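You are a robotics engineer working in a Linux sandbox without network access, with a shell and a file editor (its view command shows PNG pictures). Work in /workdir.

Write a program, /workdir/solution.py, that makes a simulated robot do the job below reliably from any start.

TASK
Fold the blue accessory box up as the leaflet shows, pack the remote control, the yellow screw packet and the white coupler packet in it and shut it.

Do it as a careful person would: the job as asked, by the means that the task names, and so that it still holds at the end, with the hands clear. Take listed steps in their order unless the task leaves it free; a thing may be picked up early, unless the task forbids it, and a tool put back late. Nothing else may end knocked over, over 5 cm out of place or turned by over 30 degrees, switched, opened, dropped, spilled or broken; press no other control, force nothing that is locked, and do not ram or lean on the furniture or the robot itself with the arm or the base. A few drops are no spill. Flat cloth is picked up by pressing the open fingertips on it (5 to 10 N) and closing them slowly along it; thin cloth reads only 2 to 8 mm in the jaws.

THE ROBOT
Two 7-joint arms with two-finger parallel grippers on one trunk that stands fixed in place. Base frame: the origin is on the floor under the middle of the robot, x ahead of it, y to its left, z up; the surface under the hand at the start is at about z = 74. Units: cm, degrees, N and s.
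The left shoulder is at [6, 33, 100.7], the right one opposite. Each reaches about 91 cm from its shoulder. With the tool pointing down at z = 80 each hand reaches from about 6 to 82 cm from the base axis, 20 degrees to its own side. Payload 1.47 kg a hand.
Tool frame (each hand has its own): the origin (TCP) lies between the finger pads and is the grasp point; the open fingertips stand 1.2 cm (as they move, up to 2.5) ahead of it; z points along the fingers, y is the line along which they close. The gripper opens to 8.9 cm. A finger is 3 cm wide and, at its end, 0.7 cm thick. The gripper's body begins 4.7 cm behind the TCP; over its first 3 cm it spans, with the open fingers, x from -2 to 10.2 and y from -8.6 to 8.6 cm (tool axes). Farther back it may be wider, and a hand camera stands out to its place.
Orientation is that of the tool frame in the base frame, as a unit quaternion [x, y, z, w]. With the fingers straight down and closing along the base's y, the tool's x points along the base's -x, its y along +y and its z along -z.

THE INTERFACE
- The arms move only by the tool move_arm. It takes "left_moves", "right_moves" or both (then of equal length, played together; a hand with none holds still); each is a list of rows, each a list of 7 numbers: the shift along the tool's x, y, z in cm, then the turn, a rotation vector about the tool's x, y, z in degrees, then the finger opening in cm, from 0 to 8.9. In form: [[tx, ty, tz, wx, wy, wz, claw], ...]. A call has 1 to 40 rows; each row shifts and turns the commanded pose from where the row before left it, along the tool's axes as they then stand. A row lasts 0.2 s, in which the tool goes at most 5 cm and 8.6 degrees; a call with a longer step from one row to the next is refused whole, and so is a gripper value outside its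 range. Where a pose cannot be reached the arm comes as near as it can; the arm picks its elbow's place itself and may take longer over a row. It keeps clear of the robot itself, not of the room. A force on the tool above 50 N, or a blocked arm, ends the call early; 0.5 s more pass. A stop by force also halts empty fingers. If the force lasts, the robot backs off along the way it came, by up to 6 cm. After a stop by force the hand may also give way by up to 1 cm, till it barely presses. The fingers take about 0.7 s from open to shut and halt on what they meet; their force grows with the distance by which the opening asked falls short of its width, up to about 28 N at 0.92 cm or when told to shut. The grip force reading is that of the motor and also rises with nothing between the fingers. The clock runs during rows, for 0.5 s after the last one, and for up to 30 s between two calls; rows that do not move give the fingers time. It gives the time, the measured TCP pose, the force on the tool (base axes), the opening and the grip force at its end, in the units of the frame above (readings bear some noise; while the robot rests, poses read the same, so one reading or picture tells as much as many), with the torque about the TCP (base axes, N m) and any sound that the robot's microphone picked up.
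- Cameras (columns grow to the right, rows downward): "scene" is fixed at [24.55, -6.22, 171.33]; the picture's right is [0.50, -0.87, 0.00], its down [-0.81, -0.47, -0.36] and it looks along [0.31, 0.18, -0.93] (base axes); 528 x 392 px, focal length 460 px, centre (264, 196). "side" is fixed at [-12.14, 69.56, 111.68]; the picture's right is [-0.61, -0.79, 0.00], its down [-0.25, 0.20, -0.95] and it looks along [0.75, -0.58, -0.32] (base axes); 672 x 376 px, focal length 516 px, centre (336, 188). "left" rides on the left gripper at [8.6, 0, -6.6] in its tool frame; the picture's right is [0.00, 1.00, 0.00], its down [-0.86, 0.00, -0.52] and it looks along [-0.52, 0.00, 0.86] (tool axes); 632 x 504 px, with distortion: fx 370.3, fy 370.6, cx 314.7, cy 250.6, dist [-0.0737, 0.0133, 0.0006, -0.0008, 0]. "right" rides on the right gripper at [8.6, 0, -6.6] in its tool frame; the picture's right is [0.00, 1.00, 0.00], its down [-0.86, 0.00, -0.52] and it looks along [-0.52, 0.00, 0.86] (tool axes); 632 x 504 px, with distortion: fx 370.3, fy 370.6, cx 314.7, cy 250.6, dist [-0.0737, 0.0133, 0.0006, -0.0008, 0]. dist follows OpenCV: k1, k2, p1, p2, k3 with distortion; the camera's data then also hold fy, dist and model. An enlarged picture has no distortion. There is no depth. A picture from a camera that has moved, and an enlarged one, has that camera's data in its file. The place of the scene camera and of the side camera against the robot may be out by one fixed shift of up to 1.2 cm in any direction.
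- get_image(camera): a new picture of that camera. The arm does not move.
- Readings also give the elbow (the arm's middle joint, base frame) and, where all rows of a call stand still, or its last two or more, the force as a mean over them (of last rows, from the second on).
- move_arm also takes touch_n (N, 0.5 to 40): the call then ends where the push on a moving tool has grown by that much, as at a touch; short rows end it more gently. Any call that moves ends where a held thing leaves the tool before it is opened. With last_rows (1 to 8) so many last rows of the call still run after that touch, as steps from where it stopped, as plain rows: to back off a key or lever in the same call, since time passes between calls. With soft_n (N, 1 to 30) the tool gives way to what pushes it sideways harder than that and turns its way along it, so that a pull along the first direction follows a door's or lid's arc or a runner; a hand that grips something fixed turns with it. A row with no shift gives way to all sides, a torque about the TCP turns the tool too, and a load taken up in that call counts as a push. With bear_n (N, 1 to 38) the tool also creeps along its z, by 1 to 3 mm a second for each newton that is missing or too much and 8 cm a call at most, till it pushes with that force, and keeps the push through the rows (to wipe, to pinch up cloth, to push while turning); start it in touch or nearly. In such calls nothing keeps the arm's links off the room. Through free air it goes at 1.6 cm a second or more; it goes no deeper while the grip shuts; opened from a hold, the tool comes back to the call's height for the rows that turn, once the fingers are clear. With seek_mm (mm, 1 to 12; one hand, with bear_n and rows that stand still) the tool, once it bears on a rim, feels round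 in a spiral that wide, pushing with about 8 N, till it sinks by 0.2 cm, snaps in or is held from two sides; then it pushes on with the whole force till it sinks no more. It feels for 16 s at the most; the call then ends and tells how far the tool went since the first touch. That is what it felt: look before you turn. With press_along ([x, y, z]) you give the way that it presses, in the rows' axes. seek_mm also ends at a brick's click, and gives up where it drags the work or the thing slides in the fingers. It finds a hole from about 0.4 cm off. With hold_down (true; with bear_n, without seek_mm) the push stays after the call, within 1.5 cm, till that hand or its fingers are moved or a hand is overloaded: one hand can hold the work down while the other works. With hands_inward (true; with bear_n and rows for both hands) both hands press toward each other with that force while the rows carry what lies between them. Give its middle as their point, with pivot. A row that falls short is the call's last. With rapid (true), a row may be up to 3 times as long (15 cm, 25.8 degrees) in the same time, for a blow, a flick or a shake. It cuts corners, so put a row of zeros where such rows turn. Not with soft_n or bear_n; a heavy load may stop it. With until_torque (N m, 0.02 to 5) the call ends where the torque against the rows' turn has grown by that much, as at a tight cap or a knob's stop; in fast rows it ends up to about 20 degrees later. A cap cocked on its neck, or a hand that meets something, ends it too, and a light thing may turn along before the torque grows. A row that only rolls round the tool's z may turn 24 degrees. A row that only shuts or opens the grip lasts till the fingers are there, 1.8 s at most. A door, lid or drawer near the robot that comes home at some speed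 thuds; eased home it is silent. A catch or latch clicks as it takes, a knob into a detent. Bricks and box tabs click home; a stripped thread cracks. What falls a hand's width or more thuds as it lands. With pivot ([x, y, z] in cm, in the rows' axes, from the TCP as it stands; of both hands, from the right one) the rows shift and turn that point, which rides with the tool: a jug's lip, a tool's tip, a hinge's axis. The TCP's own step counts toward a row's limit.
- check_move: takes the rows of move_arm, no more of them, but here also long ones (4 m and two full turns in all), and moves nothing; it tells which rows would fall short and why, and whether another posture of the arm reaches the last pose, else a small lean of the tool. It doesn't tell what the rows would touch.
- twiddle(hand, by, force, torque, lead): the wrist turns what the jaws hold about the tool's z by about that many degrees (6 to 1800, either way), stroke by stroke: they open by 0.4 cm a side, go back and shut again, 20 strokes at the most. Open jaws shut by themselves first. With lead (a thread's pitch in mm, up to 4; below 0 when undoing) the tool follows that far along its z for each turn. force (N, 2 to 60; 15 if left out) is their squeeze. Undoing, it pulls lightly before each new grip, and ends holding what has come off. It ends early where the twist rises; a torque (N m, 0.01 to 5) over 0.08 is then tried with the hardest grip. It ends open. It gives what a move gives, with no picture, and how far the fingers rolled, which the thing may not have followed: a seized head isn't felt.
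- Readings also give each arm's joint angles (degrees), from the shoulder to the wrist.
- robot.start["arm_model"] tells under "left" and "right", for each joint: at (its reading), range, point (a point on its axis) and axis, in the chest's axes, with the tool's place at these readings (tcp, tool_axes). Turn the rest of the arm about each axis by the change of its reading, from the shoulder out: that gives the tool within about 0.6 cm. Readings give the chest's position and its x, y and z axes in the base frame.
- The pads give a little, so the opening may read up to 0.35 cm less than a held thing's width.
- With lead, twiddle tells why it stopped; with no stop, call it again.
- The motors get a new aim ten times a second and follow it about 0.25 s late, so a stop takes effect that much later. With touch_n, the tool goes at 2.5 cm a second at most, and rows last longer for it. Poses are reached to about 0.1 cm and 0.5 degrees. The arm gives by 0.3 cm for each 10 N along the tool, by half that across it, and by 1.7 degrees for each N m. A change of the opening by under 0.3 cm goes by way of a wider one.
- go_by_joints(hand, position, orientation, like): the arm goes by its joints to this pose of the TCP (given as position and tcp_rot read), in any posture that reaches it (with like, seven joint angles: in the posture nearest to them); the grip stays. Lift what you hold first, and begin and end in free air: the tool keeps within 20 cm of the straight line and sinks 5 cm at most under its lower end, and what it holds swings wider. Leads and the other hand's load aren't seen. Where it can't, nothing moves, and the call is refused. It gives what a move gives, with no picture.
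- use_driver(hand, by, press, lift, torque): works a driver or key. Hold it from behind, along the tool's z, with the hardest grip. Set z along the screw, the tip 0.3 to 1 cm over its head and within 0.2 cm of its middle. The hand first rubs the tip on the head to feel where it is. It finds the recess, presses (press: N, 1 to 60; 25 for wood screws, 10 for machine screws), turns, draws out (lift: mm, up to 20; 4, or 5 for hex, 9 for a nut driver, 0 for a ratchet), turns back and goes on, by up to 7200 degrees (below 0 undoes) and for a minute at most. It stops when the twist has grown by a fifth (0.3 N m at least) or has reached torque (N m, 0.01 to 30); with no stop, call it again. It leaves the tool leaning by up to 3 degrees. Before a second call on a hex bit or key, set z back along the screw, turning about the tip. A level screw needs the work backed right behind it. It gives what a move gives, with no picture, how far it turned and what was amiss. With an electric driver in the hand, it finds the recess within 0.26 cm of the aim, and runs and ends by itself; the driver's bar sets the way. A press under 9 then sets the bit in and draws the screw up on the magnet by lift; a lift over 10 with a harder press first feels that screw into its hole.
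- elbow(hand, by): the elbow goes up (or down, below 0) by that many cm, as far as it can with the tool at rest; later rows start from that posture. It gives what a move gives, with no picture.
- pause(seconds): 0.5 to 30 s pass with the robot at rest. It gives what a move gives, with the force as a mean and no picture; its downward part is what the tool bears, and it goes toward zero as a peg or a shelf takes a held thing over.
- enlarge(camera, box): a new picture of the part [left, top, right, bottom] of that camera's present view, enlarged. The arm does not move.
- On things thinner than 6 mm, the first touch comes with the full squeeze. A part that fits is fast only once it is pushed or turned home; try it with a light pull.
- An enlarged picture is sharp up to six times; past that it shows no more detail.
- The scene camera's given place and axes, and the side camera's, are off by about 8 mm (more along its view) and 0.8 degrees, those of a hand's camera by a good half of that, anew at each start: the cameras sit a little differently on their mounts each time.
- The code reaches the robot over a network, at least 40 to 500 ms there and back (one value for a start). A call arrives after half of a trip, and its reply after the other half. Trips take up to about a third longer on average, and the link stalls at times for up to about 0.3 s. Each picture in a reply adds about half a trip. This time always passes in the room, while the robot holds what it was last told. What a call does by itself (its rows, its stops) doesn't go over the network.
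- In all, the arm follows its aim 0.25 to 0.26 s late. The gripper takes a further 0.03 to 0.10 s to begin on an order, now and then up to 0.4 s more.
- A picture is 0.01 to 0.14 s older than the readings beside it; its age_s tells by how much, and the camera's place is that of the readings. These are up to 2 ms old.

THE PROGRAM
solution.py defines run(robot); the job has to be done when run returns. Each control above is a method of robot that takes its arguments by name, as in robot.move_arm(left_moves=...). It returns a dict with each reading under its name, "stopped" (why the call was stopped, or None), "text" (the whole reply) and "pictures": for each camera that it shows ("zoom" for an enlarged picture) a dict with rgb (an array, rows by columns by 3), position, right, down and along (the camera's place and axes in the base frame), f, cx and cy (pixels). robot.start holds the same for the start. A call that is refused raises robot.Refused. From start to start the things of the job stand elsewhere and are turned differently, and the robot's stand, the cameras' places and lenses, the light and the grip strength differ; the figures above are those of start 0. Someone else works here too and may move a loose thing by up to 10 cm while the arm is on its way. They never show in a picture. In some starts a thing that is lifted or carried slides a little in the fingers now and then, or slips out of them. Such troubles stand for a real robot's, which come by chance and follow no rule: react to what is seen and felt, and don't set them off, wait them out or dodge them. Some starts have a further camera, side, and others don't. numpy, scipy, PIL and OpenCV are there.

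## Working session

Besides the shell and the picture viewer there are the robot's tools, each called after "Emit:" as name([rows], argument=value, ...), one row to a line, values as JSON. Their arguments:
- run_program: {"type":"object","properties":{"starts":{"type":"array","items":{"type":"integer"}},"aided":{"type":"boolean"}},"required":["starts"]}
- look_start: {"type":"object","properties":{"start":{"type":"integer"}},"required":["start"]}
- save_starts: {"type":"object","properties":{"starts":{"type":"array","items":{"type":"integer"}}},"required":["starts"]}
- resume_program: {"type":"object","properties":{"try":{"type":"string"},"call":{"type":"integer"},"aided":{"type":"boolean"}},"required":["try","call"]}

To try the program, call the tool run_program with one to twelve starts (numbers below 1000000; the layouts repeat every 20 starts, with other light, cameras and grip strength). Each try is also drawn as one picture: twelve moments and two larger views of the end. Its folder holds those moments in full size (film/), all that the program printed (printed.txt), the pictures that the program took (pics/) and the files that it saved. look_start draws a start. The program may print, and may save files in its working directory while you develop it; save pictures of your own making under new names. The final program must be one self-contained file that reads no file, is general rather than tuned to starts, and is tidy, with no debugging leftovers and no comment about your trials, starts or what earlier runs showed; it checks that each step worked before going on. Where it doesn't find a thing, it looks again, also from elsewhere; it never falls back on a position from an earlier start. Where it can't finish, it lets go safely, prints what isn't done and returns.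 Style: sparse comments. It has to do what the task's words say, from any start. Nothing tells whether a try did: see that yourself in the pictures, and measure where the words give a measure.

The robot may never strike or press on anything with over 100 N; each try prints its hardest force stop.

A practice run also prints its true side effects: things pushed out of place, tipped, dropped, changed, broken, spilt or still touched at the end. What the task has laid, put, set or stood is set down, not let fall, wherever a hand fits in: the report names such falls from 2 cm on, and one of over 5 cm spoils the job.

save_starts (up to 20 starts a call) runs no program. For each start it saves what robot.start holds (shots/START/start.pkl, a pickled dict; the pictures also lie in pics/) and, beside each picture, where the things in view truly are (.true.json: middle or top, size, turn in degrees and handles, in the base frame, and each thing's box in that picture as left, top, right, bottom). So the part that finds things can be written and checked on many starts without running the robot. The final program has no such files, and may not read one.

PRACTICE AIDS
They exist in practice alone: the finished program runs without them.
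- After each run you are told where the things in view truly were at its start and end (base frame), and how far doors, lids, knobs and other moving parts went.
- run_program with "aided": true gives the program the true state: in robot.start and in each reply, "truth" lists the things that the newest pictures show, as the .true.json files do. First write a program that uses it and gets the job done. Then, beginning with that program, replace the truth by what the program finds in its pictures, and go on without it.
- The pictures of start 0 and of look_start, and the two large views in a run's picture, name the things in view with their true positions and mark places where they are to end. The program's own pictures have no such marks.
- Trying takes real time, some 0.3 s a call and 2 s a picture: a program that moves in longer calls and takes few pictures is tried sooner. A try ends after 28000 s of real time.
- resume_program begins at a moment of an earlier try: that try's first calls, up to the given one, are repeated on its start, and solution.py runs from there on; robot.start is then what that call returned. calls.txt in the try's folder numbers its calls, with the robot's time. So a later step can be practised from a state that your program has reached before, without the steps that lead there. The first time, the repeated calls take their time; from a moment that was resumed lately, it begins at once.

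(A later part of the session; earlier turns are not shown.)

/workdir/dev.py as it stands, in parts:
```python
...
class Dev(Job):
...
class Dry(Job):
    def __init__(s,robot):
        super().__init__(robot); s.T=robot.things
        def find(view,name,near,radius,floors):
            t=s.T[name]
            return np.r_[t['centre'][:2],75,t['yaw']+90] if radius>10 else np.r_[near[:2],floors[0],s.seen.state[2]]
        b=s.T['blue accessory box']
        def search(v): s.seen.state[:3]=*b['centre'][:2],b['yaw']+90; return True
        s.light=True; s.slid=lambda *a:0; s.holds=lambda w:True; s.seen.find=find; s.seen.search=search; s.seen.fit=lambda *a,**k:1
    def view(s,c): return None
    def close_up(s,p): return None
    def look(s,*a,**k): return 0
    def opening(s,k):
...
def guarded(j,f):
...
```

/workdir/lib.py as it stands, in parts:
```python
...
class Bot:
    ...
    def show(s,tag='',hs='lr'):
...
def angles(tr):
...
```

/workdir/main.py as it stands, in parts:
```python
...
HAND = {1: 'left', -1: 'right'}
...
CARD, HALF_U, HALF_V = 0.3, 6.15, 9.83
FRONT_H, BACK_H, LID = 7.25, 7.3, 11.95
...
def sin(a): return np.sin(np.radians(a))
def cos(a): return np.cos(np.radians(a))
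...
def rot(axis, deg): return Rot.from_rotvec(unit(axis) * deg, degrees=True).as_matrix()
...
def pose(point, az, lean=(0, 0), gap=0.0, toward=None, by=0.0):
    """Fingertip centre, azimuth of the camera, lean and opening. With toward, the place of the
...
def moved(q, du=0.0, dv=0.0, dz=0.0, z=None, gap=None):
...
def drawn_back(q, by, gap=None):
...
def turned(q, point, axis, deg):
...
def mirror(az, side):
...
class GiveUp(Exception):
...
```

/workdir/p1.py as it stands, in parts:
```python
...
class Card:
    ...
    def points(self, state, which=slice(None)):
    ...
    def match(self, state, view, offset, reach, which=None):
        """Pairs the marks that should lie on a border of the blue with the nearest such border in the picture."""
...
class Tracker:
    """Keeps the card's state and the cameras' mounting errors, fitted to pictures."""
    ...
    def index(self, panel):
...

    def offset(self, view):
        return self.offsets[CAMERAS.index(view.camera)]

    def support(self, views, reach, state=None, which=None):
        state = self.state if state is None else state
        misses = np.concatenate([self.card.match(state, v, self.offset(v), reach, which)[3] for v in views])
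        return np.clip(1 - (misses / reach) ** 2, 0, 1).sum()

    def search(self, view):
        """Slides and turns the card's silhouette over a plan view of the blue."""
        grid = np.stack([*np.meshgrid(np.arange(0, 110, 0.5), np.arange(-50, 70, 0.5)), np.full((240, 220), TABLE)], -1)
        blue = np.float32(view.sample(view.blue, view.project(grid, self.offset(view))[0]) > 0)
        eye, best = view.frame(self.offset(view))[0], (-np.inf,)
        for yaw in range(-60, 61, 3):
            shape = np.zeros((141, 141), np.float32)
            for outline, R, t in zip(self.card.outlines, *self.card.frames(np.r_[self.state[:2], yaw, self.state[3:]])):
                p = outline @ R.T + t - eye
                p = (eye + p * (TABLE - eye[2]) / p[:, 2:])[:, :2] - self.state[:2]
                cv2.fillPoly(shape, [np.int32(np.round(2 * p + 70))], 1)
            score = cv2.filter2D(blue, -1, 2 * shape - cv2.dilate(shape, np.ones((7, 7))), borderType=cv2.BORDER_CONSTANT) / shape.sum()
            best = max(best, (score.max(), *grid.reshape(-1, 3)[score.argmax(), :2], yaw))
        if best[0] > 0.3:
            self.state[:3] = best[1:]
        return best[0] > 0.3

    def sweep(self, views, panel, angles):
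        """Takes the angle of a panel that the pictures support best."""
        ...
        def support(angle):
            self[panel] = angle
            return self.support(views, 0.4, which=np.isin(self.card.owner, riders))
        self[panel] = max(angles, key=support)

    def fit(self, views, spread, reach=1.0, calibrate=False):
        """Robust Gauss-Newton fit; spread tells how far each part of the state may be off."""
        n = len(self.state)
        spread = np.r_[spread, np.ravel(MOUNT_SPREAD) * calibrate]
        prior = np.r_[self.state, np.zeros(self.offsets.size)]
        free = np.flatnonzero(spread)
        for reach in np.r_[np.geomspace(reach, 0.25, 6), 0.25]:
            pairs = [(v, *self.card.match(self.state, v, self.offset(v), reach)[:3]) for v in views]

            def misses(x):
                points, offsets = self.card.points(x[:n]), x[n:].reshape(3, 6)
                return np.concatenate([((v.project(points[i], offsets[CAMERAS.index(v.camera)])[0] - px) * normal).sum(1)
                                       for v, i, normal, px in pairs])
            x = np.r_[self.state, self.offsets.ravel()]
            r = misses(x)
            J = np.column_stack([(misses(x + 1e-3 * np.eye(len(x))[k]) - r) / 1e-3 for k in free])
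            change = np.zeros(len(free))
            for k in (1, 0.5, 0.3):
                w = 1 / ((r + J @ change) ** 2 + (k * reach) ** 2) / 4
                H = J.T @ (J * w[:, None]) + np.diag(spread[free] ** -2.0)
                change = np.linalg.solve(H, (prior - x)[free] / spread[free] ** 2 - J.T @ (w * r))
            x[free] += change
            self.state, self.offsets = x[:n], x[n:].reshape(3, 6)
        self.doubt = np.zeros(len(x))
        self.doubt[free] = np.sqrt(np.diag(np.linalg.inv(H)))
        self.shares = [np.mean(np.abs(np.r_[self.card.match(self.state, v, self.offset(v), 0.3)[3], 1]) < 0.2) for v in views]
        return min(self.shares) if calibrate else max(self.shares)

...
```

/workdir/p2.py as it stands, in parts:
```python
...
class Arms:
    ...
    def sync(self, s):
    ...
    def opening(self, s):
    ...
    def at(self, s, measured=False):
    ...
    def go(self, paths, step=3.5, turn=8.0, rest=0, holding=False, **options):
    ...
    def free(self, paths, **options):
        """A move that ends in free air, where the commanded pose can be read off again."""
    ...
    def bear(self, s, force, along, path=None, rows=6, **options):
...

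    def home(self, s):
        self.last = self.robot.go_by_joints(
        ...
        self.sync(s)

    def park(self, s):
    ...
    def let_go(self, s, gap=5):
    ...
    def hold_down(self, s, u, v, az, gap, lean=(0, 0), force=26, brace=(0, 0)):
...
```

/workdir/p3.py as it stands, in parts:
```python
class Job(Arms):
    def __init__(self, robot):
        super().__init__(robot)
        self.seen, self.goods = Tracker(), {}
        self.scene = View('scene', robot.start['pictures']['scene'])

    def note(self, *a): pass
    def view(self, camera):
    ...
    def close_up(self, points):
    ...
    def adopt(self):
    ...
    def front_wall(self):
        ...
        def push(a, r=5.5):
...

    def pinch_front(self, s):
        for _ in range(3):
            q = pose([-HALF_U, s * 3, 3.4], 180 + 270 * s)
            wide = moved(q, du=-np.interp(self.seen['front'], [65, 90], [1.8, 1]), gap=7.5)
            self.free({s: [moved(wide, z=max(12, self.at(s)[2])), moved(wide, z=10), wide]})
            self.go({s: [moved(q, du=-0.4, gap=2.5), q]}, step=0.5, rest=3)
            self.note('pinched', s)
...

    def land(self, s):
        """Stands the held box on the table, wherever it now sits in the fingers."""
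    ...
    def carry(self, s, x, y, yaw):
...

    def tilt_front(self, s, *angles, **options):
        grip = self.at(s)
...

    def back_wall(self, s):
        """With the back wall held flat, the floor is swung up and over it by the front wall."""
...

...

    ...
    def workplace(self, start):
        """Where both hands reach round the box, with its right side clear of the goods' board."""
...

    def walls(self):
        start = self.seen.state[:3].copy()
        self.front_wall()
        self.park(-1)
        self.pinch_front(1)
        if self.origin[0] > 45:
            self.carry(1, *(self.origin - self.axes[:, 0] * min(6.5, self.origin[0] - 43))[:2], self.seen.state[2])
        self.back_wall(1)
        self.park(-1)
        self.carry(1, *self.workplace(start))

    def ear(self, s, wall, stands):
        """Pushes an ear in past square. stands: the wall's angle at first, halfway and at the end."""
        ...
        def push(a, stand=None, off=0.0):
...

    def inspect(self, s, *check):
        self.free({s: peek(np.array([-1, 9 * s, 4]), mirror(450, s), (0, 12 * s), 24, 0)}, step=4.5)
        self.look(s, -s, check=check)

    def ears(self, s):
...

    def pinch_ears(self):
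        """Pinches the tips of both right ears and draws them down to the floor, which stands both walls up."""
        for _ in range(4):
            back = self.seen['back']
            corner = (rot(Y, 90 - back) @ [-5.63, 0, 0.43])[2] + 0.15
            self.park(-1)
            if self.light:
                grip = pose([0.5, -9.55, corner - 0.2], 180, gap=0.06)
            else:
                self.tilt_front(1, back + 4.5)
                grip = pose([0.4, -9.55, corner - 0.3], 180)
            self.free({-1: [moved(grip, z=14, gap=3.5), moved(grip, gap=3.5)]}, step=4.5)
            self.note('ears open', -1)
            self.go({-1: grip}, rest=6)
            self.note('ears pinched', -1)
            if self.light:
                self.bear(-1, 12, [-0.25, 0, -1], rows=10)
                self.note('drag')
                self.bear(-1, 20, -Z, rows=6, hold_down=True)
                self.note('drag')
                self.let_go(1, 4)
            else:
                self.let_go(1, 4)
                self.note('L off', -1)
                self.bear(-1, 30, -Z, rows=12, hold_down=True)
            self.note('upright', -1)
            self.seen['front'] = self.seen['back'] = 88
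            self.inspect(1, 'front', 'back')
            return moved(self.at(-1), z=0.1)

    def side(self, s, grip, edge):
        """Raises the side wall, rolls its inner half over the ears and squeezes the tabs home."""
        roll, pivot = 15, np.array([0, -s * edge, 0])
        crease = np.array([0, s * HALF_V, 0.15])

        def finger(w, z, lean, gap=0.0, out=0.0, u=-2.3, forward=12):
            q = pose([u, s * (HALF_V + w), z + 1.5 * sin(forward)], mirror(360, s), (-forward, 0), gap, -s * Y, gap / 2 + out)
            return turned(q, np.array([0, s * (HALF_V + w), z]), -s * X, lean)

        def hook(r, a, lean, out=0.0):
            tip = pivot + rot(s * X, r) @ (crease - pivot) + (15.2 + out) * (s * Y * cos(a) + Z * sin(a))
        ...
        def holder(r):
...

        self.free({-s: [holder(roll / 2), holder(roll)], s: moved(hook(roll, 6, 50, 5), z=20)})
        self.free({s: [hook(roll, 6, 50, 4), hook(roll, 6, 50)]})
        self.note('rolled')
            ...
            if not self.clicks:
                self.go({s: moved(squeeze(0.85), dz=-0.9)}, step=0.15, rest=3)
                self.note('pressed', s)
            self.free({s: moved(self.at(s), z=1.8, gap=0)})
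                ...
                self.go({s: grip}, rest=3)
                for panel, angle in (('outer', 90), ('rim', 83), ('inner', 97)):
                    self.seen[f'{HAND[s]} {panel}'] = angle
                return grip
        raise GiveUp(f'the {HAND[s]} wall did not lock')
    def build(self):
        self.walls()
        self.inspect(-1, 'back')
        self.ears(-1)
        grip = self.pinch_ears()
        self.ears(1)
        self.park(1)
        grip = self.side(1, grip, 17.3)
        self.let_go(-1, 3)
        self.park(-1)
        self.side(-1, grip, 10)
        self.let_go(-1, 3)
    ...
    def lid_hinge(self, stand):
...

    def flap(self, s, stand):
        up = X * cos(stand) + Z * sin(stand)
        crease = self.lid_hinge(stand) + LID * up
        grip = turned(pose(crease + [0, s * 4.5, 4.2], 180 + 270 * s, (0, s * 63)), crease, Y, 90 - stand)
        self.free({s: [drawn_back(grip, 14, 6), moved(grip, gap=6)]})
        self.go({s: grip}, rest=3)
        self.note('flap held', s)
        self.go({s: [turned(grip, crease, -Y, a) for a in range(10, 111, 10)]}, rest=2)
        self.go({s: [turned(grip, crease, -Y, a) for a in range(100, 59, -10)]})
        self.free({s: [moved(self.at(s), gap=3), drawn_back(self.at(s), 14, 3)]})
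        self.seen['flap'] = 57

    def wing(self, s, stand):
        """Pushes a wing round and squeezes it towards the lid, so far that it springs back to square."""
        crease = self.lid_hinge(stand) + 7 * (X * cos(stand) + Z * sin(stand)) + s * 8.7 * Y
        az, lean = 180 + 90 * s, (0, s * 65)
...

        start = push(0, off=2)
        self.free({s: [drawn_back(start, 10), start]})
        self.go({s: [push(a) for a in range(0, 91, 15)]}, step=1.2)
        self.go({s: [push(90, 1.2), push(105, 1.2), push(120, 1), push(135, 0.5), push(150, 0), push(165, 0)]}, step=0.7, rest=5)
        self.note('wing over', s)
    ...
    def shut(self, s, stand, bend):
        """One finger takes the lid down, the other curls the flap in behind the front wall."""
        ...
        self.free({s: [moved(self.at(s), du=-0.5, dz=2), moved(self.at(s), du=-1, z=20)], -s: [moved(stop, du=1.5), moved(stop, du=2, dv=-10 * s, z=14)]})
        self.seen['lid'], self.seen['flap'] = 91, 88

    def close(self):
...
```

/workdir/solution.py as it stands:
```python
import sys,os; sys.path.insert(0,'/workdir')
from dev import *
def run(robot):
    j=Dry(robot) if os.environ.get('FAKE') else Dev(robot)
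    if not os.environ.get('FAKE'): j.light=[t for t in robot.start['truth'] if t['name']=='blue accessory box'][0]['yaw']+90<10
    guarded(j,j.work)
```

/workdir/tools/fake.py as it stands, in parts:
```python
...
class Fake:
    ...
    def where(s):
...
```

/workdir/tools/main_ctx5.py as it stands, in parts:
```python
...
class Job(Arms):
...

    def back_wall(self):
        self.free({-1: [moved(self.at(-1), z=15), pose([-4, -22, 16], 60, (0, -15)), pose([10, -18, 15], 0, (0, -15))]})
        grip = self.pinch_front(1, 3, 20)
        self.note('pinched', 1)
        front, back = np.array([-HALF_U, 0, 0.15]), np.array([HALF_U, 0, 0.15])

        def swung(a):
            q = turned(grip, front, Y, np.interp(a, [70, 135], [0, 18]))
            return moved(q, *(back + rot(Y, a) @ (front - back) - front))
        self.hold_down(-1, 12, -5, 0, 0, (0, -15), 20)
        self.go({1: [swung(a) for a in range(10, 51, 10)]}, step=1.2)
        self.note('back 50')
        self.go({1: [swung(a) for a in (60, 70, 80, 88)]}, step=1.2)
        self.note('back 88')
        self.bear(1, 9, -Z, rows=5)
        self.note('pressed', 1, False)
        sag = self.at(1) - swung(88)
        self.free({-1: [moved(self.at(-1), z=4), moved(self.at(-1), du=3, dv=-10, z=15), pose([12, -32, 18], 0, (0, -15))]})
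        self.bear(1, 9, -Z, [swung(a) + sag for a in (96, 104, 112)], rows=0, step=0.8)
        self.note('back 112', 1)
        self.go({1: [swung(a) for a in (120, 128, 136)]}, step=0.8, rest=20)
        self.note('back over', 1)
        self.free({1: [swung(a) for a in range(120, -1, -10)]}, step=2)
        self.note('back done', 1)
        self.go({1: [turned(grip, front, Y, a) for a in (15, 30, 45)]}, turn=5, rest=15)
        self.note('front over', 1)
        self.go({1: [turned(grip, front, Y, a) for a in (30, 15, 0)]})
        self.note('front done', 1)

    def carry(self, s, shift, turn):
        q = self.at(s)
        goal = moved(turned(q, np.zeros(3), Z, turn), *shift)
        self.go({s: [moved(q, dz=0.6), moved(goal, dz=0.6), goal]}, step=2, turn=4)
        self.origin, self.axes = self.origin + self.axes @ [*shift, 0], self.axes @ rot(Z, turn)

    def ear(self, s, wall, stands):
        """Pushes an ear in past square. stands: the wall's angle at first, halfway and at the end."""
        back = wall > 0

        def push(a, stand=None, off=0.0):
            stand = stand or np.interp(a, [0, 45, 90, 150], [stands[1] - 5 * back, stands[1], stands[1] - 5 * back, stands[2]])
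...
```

View /tmp/m.png

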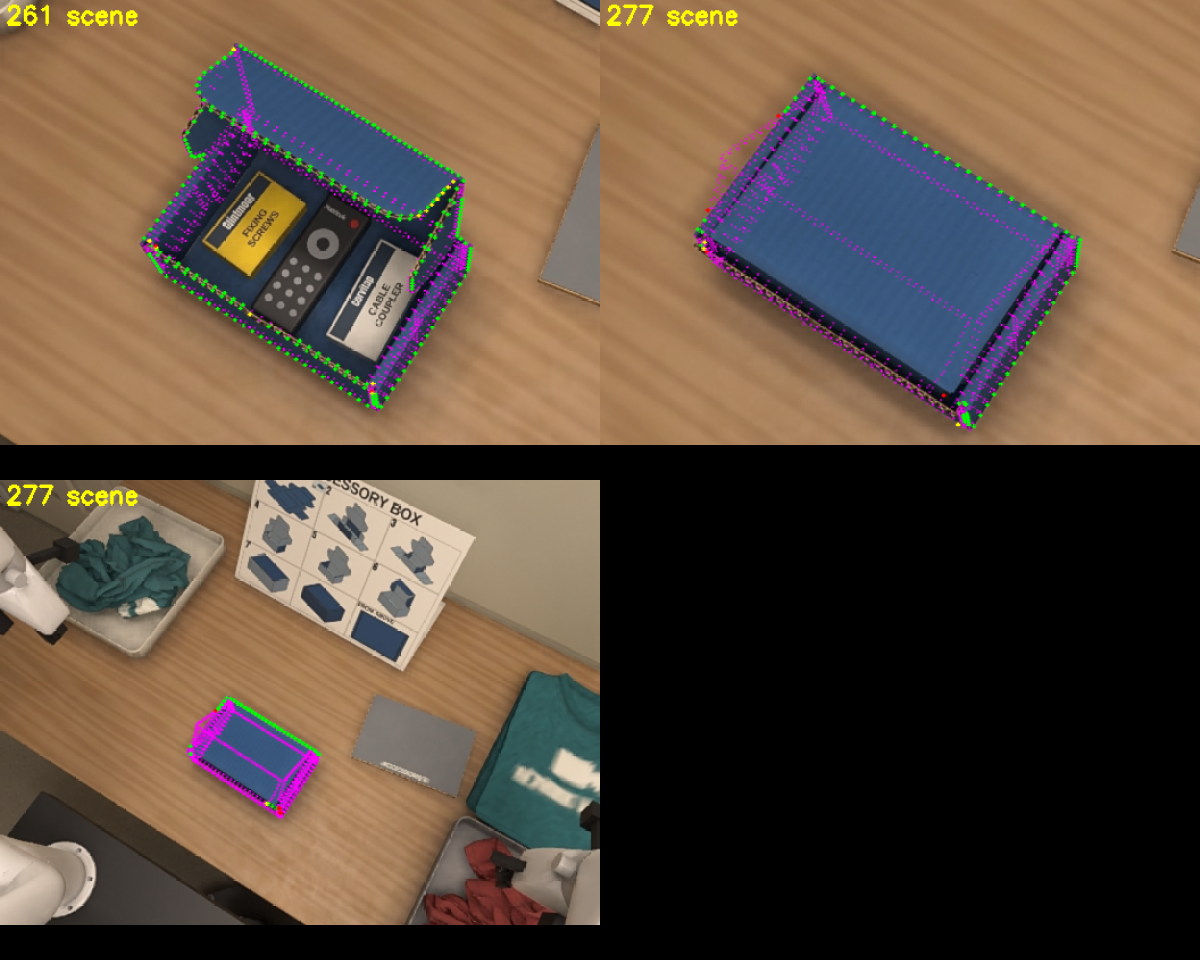

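```bash
cd /workdir; cp p3.py tools/p3_ctx7.py
python - <<'E'
import re
s=open('p3.py').read()
def sub(name,new):
    global s
    m=re.search(r'    def %s\(self.*?(?=\n    def |\Z)'%name,s,re.S); assert m,name
    s=s[:m.start()]+new.strip('\n')+'\n'+s[m.end():]
def rep(a,b):
    global s
    assert s.count(a)==1,(a,s.count(a)); s=s.replace(a,b)
rep("self.seen, self.goods = Tracker(), {}","self.seen, self.goods, self.locked = Tracker(), {}, []")
sub('look','''
    def look(self, *hands, check=(), guesses=({},), views=()):
        """Fits the box to new pictures. The panels to check may stand at any angle; of the guesses, the best is taken."""
        seen, before = self.seen, self.seen.state.copy()
        views = [*views, self.close_up(seen.card.points(before)), *[self.view(HAND[s]) for s in hands]]
        spread = np.r_[1.5, 1.5, 3, np.where(before[3:], 8, 2)]
        spread[[seen.index(panel) for panel in self.locked]] = 0
        fits = []
        for afresh in (False, True):
            for guess in guesses:
                seen.state = before.copy()
                seen.set(guess)
                if not afresh or seen.search(views[-1]):
                    fits.append((seen.fit(views, spread, 2 if afresh or guess else 1.5), seen.state))
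            if afresh or max(share for share, _ in fits) > 0.45:
                break
            views.append(self.view('scene'))
        seen.state = max((state for _, state in fits), key=lambda state: seen.share(views, state))
        for panel in check:
            seen.sweep(views, panel, range(0, 125, 3))
        if check:
            seen.fit(views, spread, 0.6)
        self.adopt()
        self.note('look', views, [*check, *guesses[0]])
        return np.linalg.norm(seen.state[:2] - before[:2])
''')
sub('pinch_front','''
    def pinches(self, s):
        return 0.08 < self.opening(s) < 0.6

    def pinch_front(self, s):
        """Takes hold of the front wall and stands it upright, unless the hand has it already."""
        for _ in range(5):
            if self.pinches(s):
                return
            if self.at(s)[2] < 9:
                self.let_go(s)
                self.park(s)
                self.look(check=['front'])
            q = pose([-HALF_U, s * 3, 3.4], 180 + 270 * s)
            wide = moved(q, du=-np.interp(self.seen['front'], [65, 90], [1.8, 1]), gap=7.5)
            self.free({s: [moved(wide, z=max(12, self.at(s)[2])), moved(wide, z=11)]})
            if self.look(s) < 1 and self.go({s: wide}, touch_n=12):
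                self.go({s: [moved(q, du=-0.4, gap=2.5), q]}, step=0.5, rest=3)
                self.note('pinched', s)
                if self.pinches(s):
                    self.seen['front'] = 90
                    return self.land(s)
        raise GiveUp('the front wall could not be gripped')
''')
rep('''    def tilt_front(self''','''    def bring(self, x, y, yaw):
        for _ in range(3):
            self.pinch_front(1)
            self.carry(1, x, y, yaw)
            if self.pinches(1):
                return
        raise GiveUp('the box could not be moved')

    def tilt_front(self''')
sub('back_wall','''
    def back_wall(self):
        """With the back wall held flat, the floor is swung up and over it by the front wall."""
        front, back = np.array([-HALF_U, 0, 0.15]), np.array([HALF_U, 0, 0.15])
        beside = pose([10, -18, 15], 0, (0, -15))

        def swung(a, tilt=None):
            q = turned(grip, front, Y, np.interp(a, [70, 135], [0, 22]) if tilt is None else tilt)
            return moved(q, *(back + rot(Y, a) @ (front - back) - front))

        for _ in range(3):
            self.pinch_front(1)
            grip, rest = self.at(1), self.seen['back']
            if rest > 10:
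                self.go({1: [swung(a) for a in np.linspace(0, rest + 12, 7)]}, step=1.5)
            self.free({-1: beside}, step=4.5)
            self.hold_down(-1, 12, -5, 0, 0, beside[4:6], 20)
            self.go({1: [swung(a) for a in (*range(10, 81, 10), 90) if a > rest + 12 or rest <= 10]}, step=1.2)
            self.bear(1, 14, -Z, rows=7, hold_down=True)
            self.note('back 90', 1)
            sag = self.at(1) - swung(90)
            q = self.at(-1)
            self.free({-1: [moved(q, z=4), moved(q, du=3, dv=-10, z=15), moved(beside, 2, -14, 3)]})
            self.note('back free', 1)
            self.bear(1, 14, -Z, [swung(a) + sag for a in (96, 102)], rows=0, step=0.8)
            self.bear(1, 9, -Z, [swung(a) + sag for a in (107, 112)], rows=0, step=0.6)
            self.note('back 112', 1)
            rise = max(0, sag[2])
            self.go({1: [moved(swung(a), dz=rise) for a in (120, 128, 136)]}, step=0.8, rest=20)
            self.note('back over', 1)
            # On the way back the floor hangs free and is swung ahead, so that it lands on its underside.
            for way in (((124, 15), (112, 6), (100, -6), (88, -16)), ((75, -20), (60, -16), (45, -8), (30, 0), (15, 0), (0, 0))):
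                self.free({1: [moved(swung(a, tilt), dz=rise + 1.2 * sin(a)) for a, tilt in way]}, step=2)
            self.land(1)
            self.seen['back'] = 60
            self.look(1, -1, check=['back'])
            if self.seen['back'] > 55:
                self.pinch_front(1)
                self.tilt_front(1, 105, 120, 135, turn=5, rest=15)
                self.tilt_front(1, 120, 105, 90)
                return
        raise GiveUp('the back wall did not come up')
''')
sub('walls','''
    def walls(self):
        start = self.seen.state[:3].copy()
        self.front_wall()
        self.park(-1)
        if self.origin[0] > 45:
            self.bring(*(self.origin - self.axes[:, 0] * min(6.5, self.origin[0] - 43))[:2], self.seen.state[2])
        self.back_wall()
        self.park(-1)
        self.bring(*self.workplace(start))
        self.inspect(-1, 'back')
''')
sub('pinch_ears','''
    def pinch_ears(self):
        """Pinches the tips of both right ears and draws them down to the floor, which stands both walls up."""
        corner = (rot(Y, 90 - self.seen['back']) @ [-5.63, 0, 0.43])[2] + 0.15
        grip = pose([0.5, -9.55, corner - 0.2], 180)
        self.park(-1)
        self.free({-1: [moved(grip, z=14, gap=3.5), moved(grip, gap=3.5)]}, step=4.5)
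        self.go({-1: grip}, rest=6)
        self.note('ears pinched', -1)
        for force in (26, 32, 38):
            if self.at(-1)[2] > 0.6:
                self.bear(-1, force, [-0.15, 0, -1], rows=9)
                self.note('drag')
        self.reach_height(-1, self.at(-1)[2] + 0.4)
        self.tilt_front(1, 87.5)
        self.note('eased')
        self.let_go(1, 4)
        self.seen.set({'front': 87, 'back': 87})
        self.inspect(1, 'front', 'back')

    def level(self):
        """Raises or lowers the pinched ears till both walls are just short of upright, where the side wall fits in."""
        for attempt in range(3):
            walls = np.array([self.seen['front'], self.seen['back']])
            if np.ptp(walls) > 7 or (abs(walls - 87) < 2.5).all() or abs(walls.mean() - 87) < 0.8 or attempt == 2:
                return (abs(walls - 87) < 3.7).all()
            self.reach_height(-1, self.at(-1, True)[2] + np.clip(5.6 * sin(walls.mean() - 87), -0.4, 0.4))
            self.note('levelled', -1)
            self.look(1, -1, check=['front', 'back'])

    def stand_walls(self):
        for _ in range(3):
            self.ears(-1)
            self.pinch_ears()
            if self.level():
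                self.ears(1)
                if self.level():
                    return self.at(-1)
            self.let_go(-1, 3.5)
            self.park(-1)
            self.park(1)
            self.look(check=['front', 'back'])
        raise GiveUp('the front and back walls could not be stood upright')
''')
rep('''        for _ in range(3):
            front, back = self.seen['front'], self.seen['back']
            if self.seen[names[0]] < 75:''','''        for _ in range(3):
            if s < 0:
                self.pinch_front(1)
            front, back = self.seen['front'], self.seen['back']
            if self.seen[names[0]] < 75:''')
rep("def side(self, s, grip, edge):","def side(self, s, grip):")
rep("np.array([0, -s * edge, 0])","np.array([0, -s * 10, 0])")
rep('''        self.free({-s: [holder(roll / 2), holder(roll)], s: moved(hook(roll, 6, 50, 5), z=20)})
''','''        self.free({-s: [holder(roll / 2), holder(roll)], s: moved(hook(roll, 6, 50, 5), z=20)})
''')
rep('''step=0.15, rest=3)
                self.note('pressed', s)''','''step=0.15, rest=3, touch_n=30)
                self.note('pressed', s)''')
rep('''                for panel, angle in (('outer', 90), ('rim', 83), ('inner', 97)):
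                    self.seen[f'{HAND[s]} {panel}'] = angle
''','''                for panel, angle in {'outer': 90, 'rim': 83, 'inner': 97, 'front ear': 90, 'back ear': 90}.items():
                    self.locked.append(f'{HAND[s]} {panel}')
                    self.seen[self.locked[-1]] = angle
''')
rep('''        self.inspect(-1, 'back')
        self.ears(-1)
        grip = self.pinch_ears()
        self.ears(1)
        self.park(1)
        grip = self.side(1, grip, 17.3)
''','''        grip = self.stand_walls()
        self.park(1)
        grip = self.side(1, grip)
''')
rep("self.side(-1, grip, 10)","self.side(-1, grip)")
sub('flap','''
    def flap(self, s, stand):
        up = X * cos(stand) + Z * sin(stand)
        crease = self.lid_hinge(stand) + LID * up
        grip = turned(pose(crease + [0, s * 4.5, 4.2], 180 + 270 * s, (0, s * 63)), crease, Y, 90 - stand)
        rest = max(0, self.seen['flap'])
        start = turned(grip, crease, -Y, rest)
        self.free({s: [drawn_back(start, 14, 6), moved(start, gap=6)]})
        self.go({s: start}, rest=3)
        self.note('flap held', s)
        self.go({s: [turned(grip, crease, -Y, a) for a in range(10, 111, 10) if a > rest]}, rest=2)
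        self.go({s: [turned(grip, crease, -Y, a) for a in range(100, 59, -10)]})
        self.free({s: [moved(self.at(s), gap=3), drawn_back(self.at(s), 14, 3)]})
        self.seen['flap'] = 57
''')
rep('''        start = push(0, off=2)
        self.free({s: [drawn_back(start, 10), start]})
        self.go({s: [push(a) for a in range(0, 91, 15)]}, step=1.2)
''','''        first = np.clip(self.seen[HAND[s] + ' wing'] - 15, 0, 60)
        self.free({s: [drawn_back(push(first, off=2), 10), push(first, off=2)]})
        self.go({s: [push(a) for a in np.linspace(first, 90, 7)]}, step=1.2)
''')
rep('''        self.seen['lid'], self.seen['flap'] = 91, 88
''','''
    def press_lid(self, s):
        """Presses the tucked lid level with the rims and feels whether it stays there."""
        spot = pose([-3.8, 0, 7.45], mirror(360, s))
        self.free({s: [moved(self.at(s), z=16), moved(spot, z=16), moved(spot, z=11)]})
        for _ in range(4):
            self.go({s: moved(spot, dz=0.4)}, step=0.2, rest=2, touch_n=3)
            self.note('lid felt', s)
            if self.at(s, True)[2] < 8 and self.force(s)[2] < 2:
                break
            self.go({s: spot}, step=0.2, rest=2, touch_n=22)
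            self.reach_height(s, spot[2], 25)
            self.note('lid pressed', s)
            self.free({s: moved(spot, z=10)})
        else:
            raise GiveUp('the lid does not stay down')
        self.park(s)
''')
sub('close','''
    def crease_lid(self):
        """Folds the flap and the wings, while the other hand steadies the box by its front wall."""
        for _ in range(3):
            for s in (-1, 1):
                flap, wing = s < 0 and self.seen['flap'] < 48, self.seen[HAND[s] + ' wing'] < 84
                if flap or wing:
                    self.pinch_front(-s)
                    if self.origin[1] > 16.5 and s < 0:
                        self.bring(self.origin[0], 15, -2)
                    if flap:
                        self.flap(s, self.seen['back'] - 1)
                    if wing:
                        self.wing(s, self.seen['back'] - 1)
                    self.park(s)
                    self.let_go(-s)
                    self.park(-s)
                    self.inspect(s, 'flap', HAND[s] + ' wing')
                    self.park(s)
            if self.seen['flap'] > 48 and min(self.seen['left wing'], self.seen['right wing']) > 84:
                return
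        raise GiveUp('the flap and the wings did not stay folded')

    def close(self):
        self.look()
        for _ in range(3):
            self.crease_lid()
            self.shut(-1, 90, 120)
            self.park(-1)
            self.park(1)
            self.inspect(-1, guesses=[{'lid': 88, 'flap': 92}] + [{'lid': a, 'flap': 64} for a in (15, 30, 45, 60)])
            if self.seen['lid'] > 72:
                return self.press_lid(-1)
            self.park(-1)
        raise GiveUp('the lid did not shut')
''')
rep('''    def inspect(self, s, *check):''','''    def inspect(self, s, *check, **options):''')
rep("self.look(s, -s, check=check)","self.look(s, -s, check=check, **options)")
open('p3.py','w').write(s)

s=open('p2.py').read()
rep('''    def home(self, s):''','''    def reach_height(self, s, z, limit=40):
        """Brings a loaded hand, which gives under its load, to a measured height."""
        for _ in range(5):
            short, force = z - self.at(s, True)[2], self.force(s)[2]
            if abs(short) < 0.06 or (short < 0 and force > limit):
                break
            self.go({s: moved(self.at(s), dz=np.clip(short, -0.3, 0.4) + (short > 0) * max(0, force - 10) / 45)}, step=0.25, rest=2)
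        self.sync(s)

    def home(self, s):''')
open('p2.py','w').write(s)

s=open('p1.py').read()
rep('''    def offset(self, view):''','''    def set(self, angles):
        for panel, angle in angles.items():
            self[panel] = angle

    def offset(self, view):''')
rep('''    def search(self, view):''','''    def share(self, views, state):
        """The part of the expected borders that the pictures show."""
        misses = np.concatenate([self.card.match(state, v, self.offset(v), 0.3)[3] for v in views])
        return np.mean(np.abs(np.r_[misses, 1]) < 0.2)

    def search(self, view):''')
rep('''    def support(self, views, reach, state=None, which=None):
        state = self.state if state is None else state
        misses = np.concatenate([self.card.match(state, v, self.offset(v), reach, which)[3] for v in views])
        return np.clip(1 - (misses / reach) ** 2, 0, 1).sum()

''','')
rep('''            return self.support(views, 0.4, which=np.isin(self.card.owner, riders))
''','''            misses = [self.card.match(self.state, v, self.offset(v), 0.4, np.isin(self.card.owner, riders))[3] for v in views]
            return np.clip(1 - (np.concatenate(misses) / 0.4) ** 2, 0, 1).sum()
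''')
rep('''        self.doubt = np.zeros(len(x))
        self.doubt[free] = np.sqrt(np.diag(np.linalg.inv(H)))
        self.shares = [np.mean(np.abs(np.r_[self.card.match(self.state, v, self.offset(v), 0.3)[3], 1]) < 0.2) for v in views]
''','''        self.shares = [self.share([v], self.state) for v in views]
''')
open('p1.py','w').write(s)
E
cat tools/build.sh tools/dry.sh; sed -n 1,200p tools/fake.py | head -120
```

```text
cd /workdir; cat p0.py p1.py p2.py p3.py > main.py
export OMP_NUM_THREADS=1 OPENBLAS_NUM_THREADS=1; J6=${J6:--99} python3 /workdir/tools/fake.py "$@" 2>&1 | grep -v '^[1-9][0-9]* t[0-9]* $' | cut -c1-${W:-220}
# dry run of solution.py on a kinematic robot: crashes, long rows, reach and arm-arm clearance.  usage: fake.py [layouts|all] 
import sys,pickle,runpy,json,os,io,contextlib,numpy as np
sys.path.insert(0,'/workdir/tools')
from arm import *
class Refused(Exception): pass
class Fake:
    Refused=Refused
    def __init__(s,n):
        s.start=pickle.load(open(f'/workdir/shots/{n}/start.pkl','rb')); s.s=dict(s.start); s.s['text']=''; s.s['stopped']=None
        t=json.load(open(f'/workdir/shots/{n}/pics/000_scene.true.json')); s.s['truth']=t if isinstance(t,list) else t['things']; s.t=0; s.things={}
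        for c in('scene','side','left','right'):
            t=json.load(open(f'/workdir/shots/{n}/pics/000_{c}.true.json')); s.things.update({x['name']:x for x in (t if isinstance(t,list) else t['things'])})
        s.q={h:np.radians(s.s[h+'_joint angles']) for h in M}; s.off=np.array(s.s['chest position'])-CH; s.bad={}; s.n=0
        s.sp={h:spheres(h,s.q[h],8) for h in M}
    def where(s):
        f=sys._getframe(); o=''
        while f:
            if f.f_code.co_filename.endswith(('main.py','solution.py')) and f.f_code.co_name not in('go','free','bear','run','hold_down','lift_off','fly','guarded','let_go'): o=o or f'{f.f_code.co_name}:{f.f_lineno}'
            f=f.f_back
        return o
    def flag(s,kind,val,txt):
        k=(s.where(),kind)
        if k not in s.bad or val<s.bad[k][0]: s.bad[k]=(val,txt)
    def move_arm(s,left_moves=None,right_moves=None,**k):
        s.s=dict(s.s); s.n+=1; R={h:r for h,r in(('left',left_moves),('right',right_moves)) if r}; n=len(left_moves or right_moves); assert n<=40
        for i in range(n):
            for h,rows in R.items():
                r=rows[i]; p=np.array(s.s[h+'_position'],float); Q=Rot.from_quat(s.s[h+'_tcp_rot'])
                assert np.linalg.norm(r[:3])<=5 and np.linalg.norm(r[3:6])<=8.6 and 0<=r[6]<=8.9,(h,r)
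                p=p+Q.apply(r[:3]); Q=Q*Rot.from_rotvec(r[3:6],degrees=True)
                s.s[h+'_position']=p; s.s[h+'_tcp_rot']=Q.as_quat(); s.s[h+'_finger_gap']=r[6]
                if np.abs(r[:6]).max()<1e-3: continue
                qo=s.q[h]; s.q[h]=q=ik(h,s.q[h],p-s.off,Q.as_matrix(),2); s.sp[h]=sp=spheres(h,q,r[6]); s.s[h+'_joint angles']=np.degrees(q)
                m=np.degrees(np.minimum(q-M[h]['rng'][:,0],M[h]['rng'][:,1]-q)); m[3]=min(np.degrees(q[3])-25,m[3])
                if m.min()<4: s.flag('J'+h[0],m.min(),f'{h[0]}J{m.argmin()+1}={np.degrees(q[m.argmin()]):.0f}')
                if np.degrees(q[5])<int(os.environ.get('J6',12)): s.flag('J6'+h[0],q[5],f'{h[0]}J6={np.degrees(q[5]):.0f}')
                if i and np.degrees(abs(q-qo).max())>25: s.flag('jump'+h[0],-abs(q-qo).max(),f'{h[0]}jump{np.degrees(abs(q-qo).max()):.0f}')
                if abs(swivel(h,q))>70: s.flag('sw'+h[0],-abs(swivel(h,q)),f'{h[0]}sw{swivel(h,q):.0f}')
                z=[(c[2]-r_-74,nm) for c,r_,nm in zip(*sp) if nm not in('base','finger')]
                if min(z)[0]<0.8: s.flag('z'+h[0],min(z)[0],f'{h[0]}{min(z)[1]} low {min(z)[0]:.1f}')
                own=[j for j,nm in enumerate(sp[2]) if nm in('base',)],[j for j,nm in enumerate(sp[2]) if nm in('wrist','body','cam','knuckle','finger')]
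                c=clear(*[(sp[0][j],sp[1][j],[sp[2][x] for x in j]) for j in own])
                if c[0]<2: s.flag('self'+h[0],c[0],f'{h[0]}self {c[0]:.1f}')
            c=clear(s.sp['left'],s.sp['right'])
            if c[0]<float(os.environ.get('C',1.2)): s.flag('c',c[0],'%.1f %s/%s'%c)
        s.t+=0.5+0.2*n
        if os.environ.get('V'): print(s.where(),*[h[0]+str(np.degrees(s.q[h]).round().astype(int)) for h in R],file=sys.stderr)
        return s.s
    def go_by_joints(s,hand,position,orientation,like=None):
        s.s=dict(s.s); q=np.radians(like) if like is not None else s.q[hand]
        s.q[hand]=q=ik(hand,q,np.array(position)-s.off,Rot.from_quat(orientation).as_matrix(),30); s.sp[hand]=spheres(hand,q,8)
        s.s[hand+'_position']=np.array(position,float); s.s[hand+'_tcp_rot']=orientation; s.s[hand+'_joint angles']=np.degrees(q); s.t+=4
        return s.s
    def get_image(s,camera): return s.s
    def pause(s,seconds): return s.s
    def enlarge(s,camera,box): return dict(pictures=dict(zoom=dict(rgb=np.zeros((4,4,3),np.uint8))))
def one(n):
    f=Fake(n)
    with contextlib.redirect_stdout(io.StringIO()): runpy.run_path('/workdir/solution.py')['run'](f)
    return f'{n} t{f.t:.0f} '+'; '.join(f'{k[0]} {v[1]}' for k,v in f.bad.items())
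if __name__=='__main__':
    os.chdir('/tmp'); os.environ['FAKE']='1'; a=sys.argv[1:] or ['0']
    import multiprocessing as mp
    for o in mp.Pool(2).imap(one,range(20) if a==['all'] else map(int,a)): print(o)
```

```bash
cd /workdir; python - <<'E'
s=open('dev.py').read()
s=s.replace("    def look(s,*a,**k): return 0","    def look(s,*a,**k): s.seen.set(k.get('guesses',[{}])[0]); return 0")
s=s.replace("s.light=True; ","")
open('dev.py','w').write(s)
open('solution.py','w').write('''import sys,os; sys.path.insert(0,'/workdir')
from dev import *
def run(robot):
    j=Dry(robot) if os.environ.get('FAKE') else Dev(robot)
    guarded(j,j.work)
''')
E
sh tools/build.sh; time sh tools/dry.sh all
```

```text
0 t587 side:882 ljump25
1 t598 side:882 ljump25
2 t588 side:882 ljump25
4 t584 ear:775 ljump27
8 t591 front_wall:634 0.9 wrist/wrist
10 t587 ear:775 ljump29
11 t587 side:882 ljump25
12 t588 front_wall:634 1.0 wrist/wrist
14 t587 side:882 ljump25
15 t598 front_wall:634 1.1 wrist/wrist
16 t588 side:882 ljump25
17 t599 side:882 ljump25
18 t589 ear:775 lJ2=-116; ear:775 ljump117; ear:775 lsw-115; ear:775 lself -2.5; ear:776 lsw-78; ear:778 lsw-75; inspect:793 lsw-71; side:882 ljump25
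19 t588 side:882 ljump25
real	0m53.339s
user	1m40.368s
sys	0m0.463s
```

```bash
cd /workdir; python - <<'E'
s=open('p3.py').read()
a='''            if s < 0:
                self.pinch_front(1)
            front, back'''
b='''            if s < 0:
                self.pinch_front(1)
            else:
                self.park(1)
            front, back'''
assert a in s; open('p3.py','w').write(s.replace(a,b))
E
sh tools/build.sh; time sh tools/dry.sh 4 10 18 5 3
```

```text
18 t595 side:884 ljump25
real	0m14.361s
user	0m23.574s
sys	0m0.181s
```

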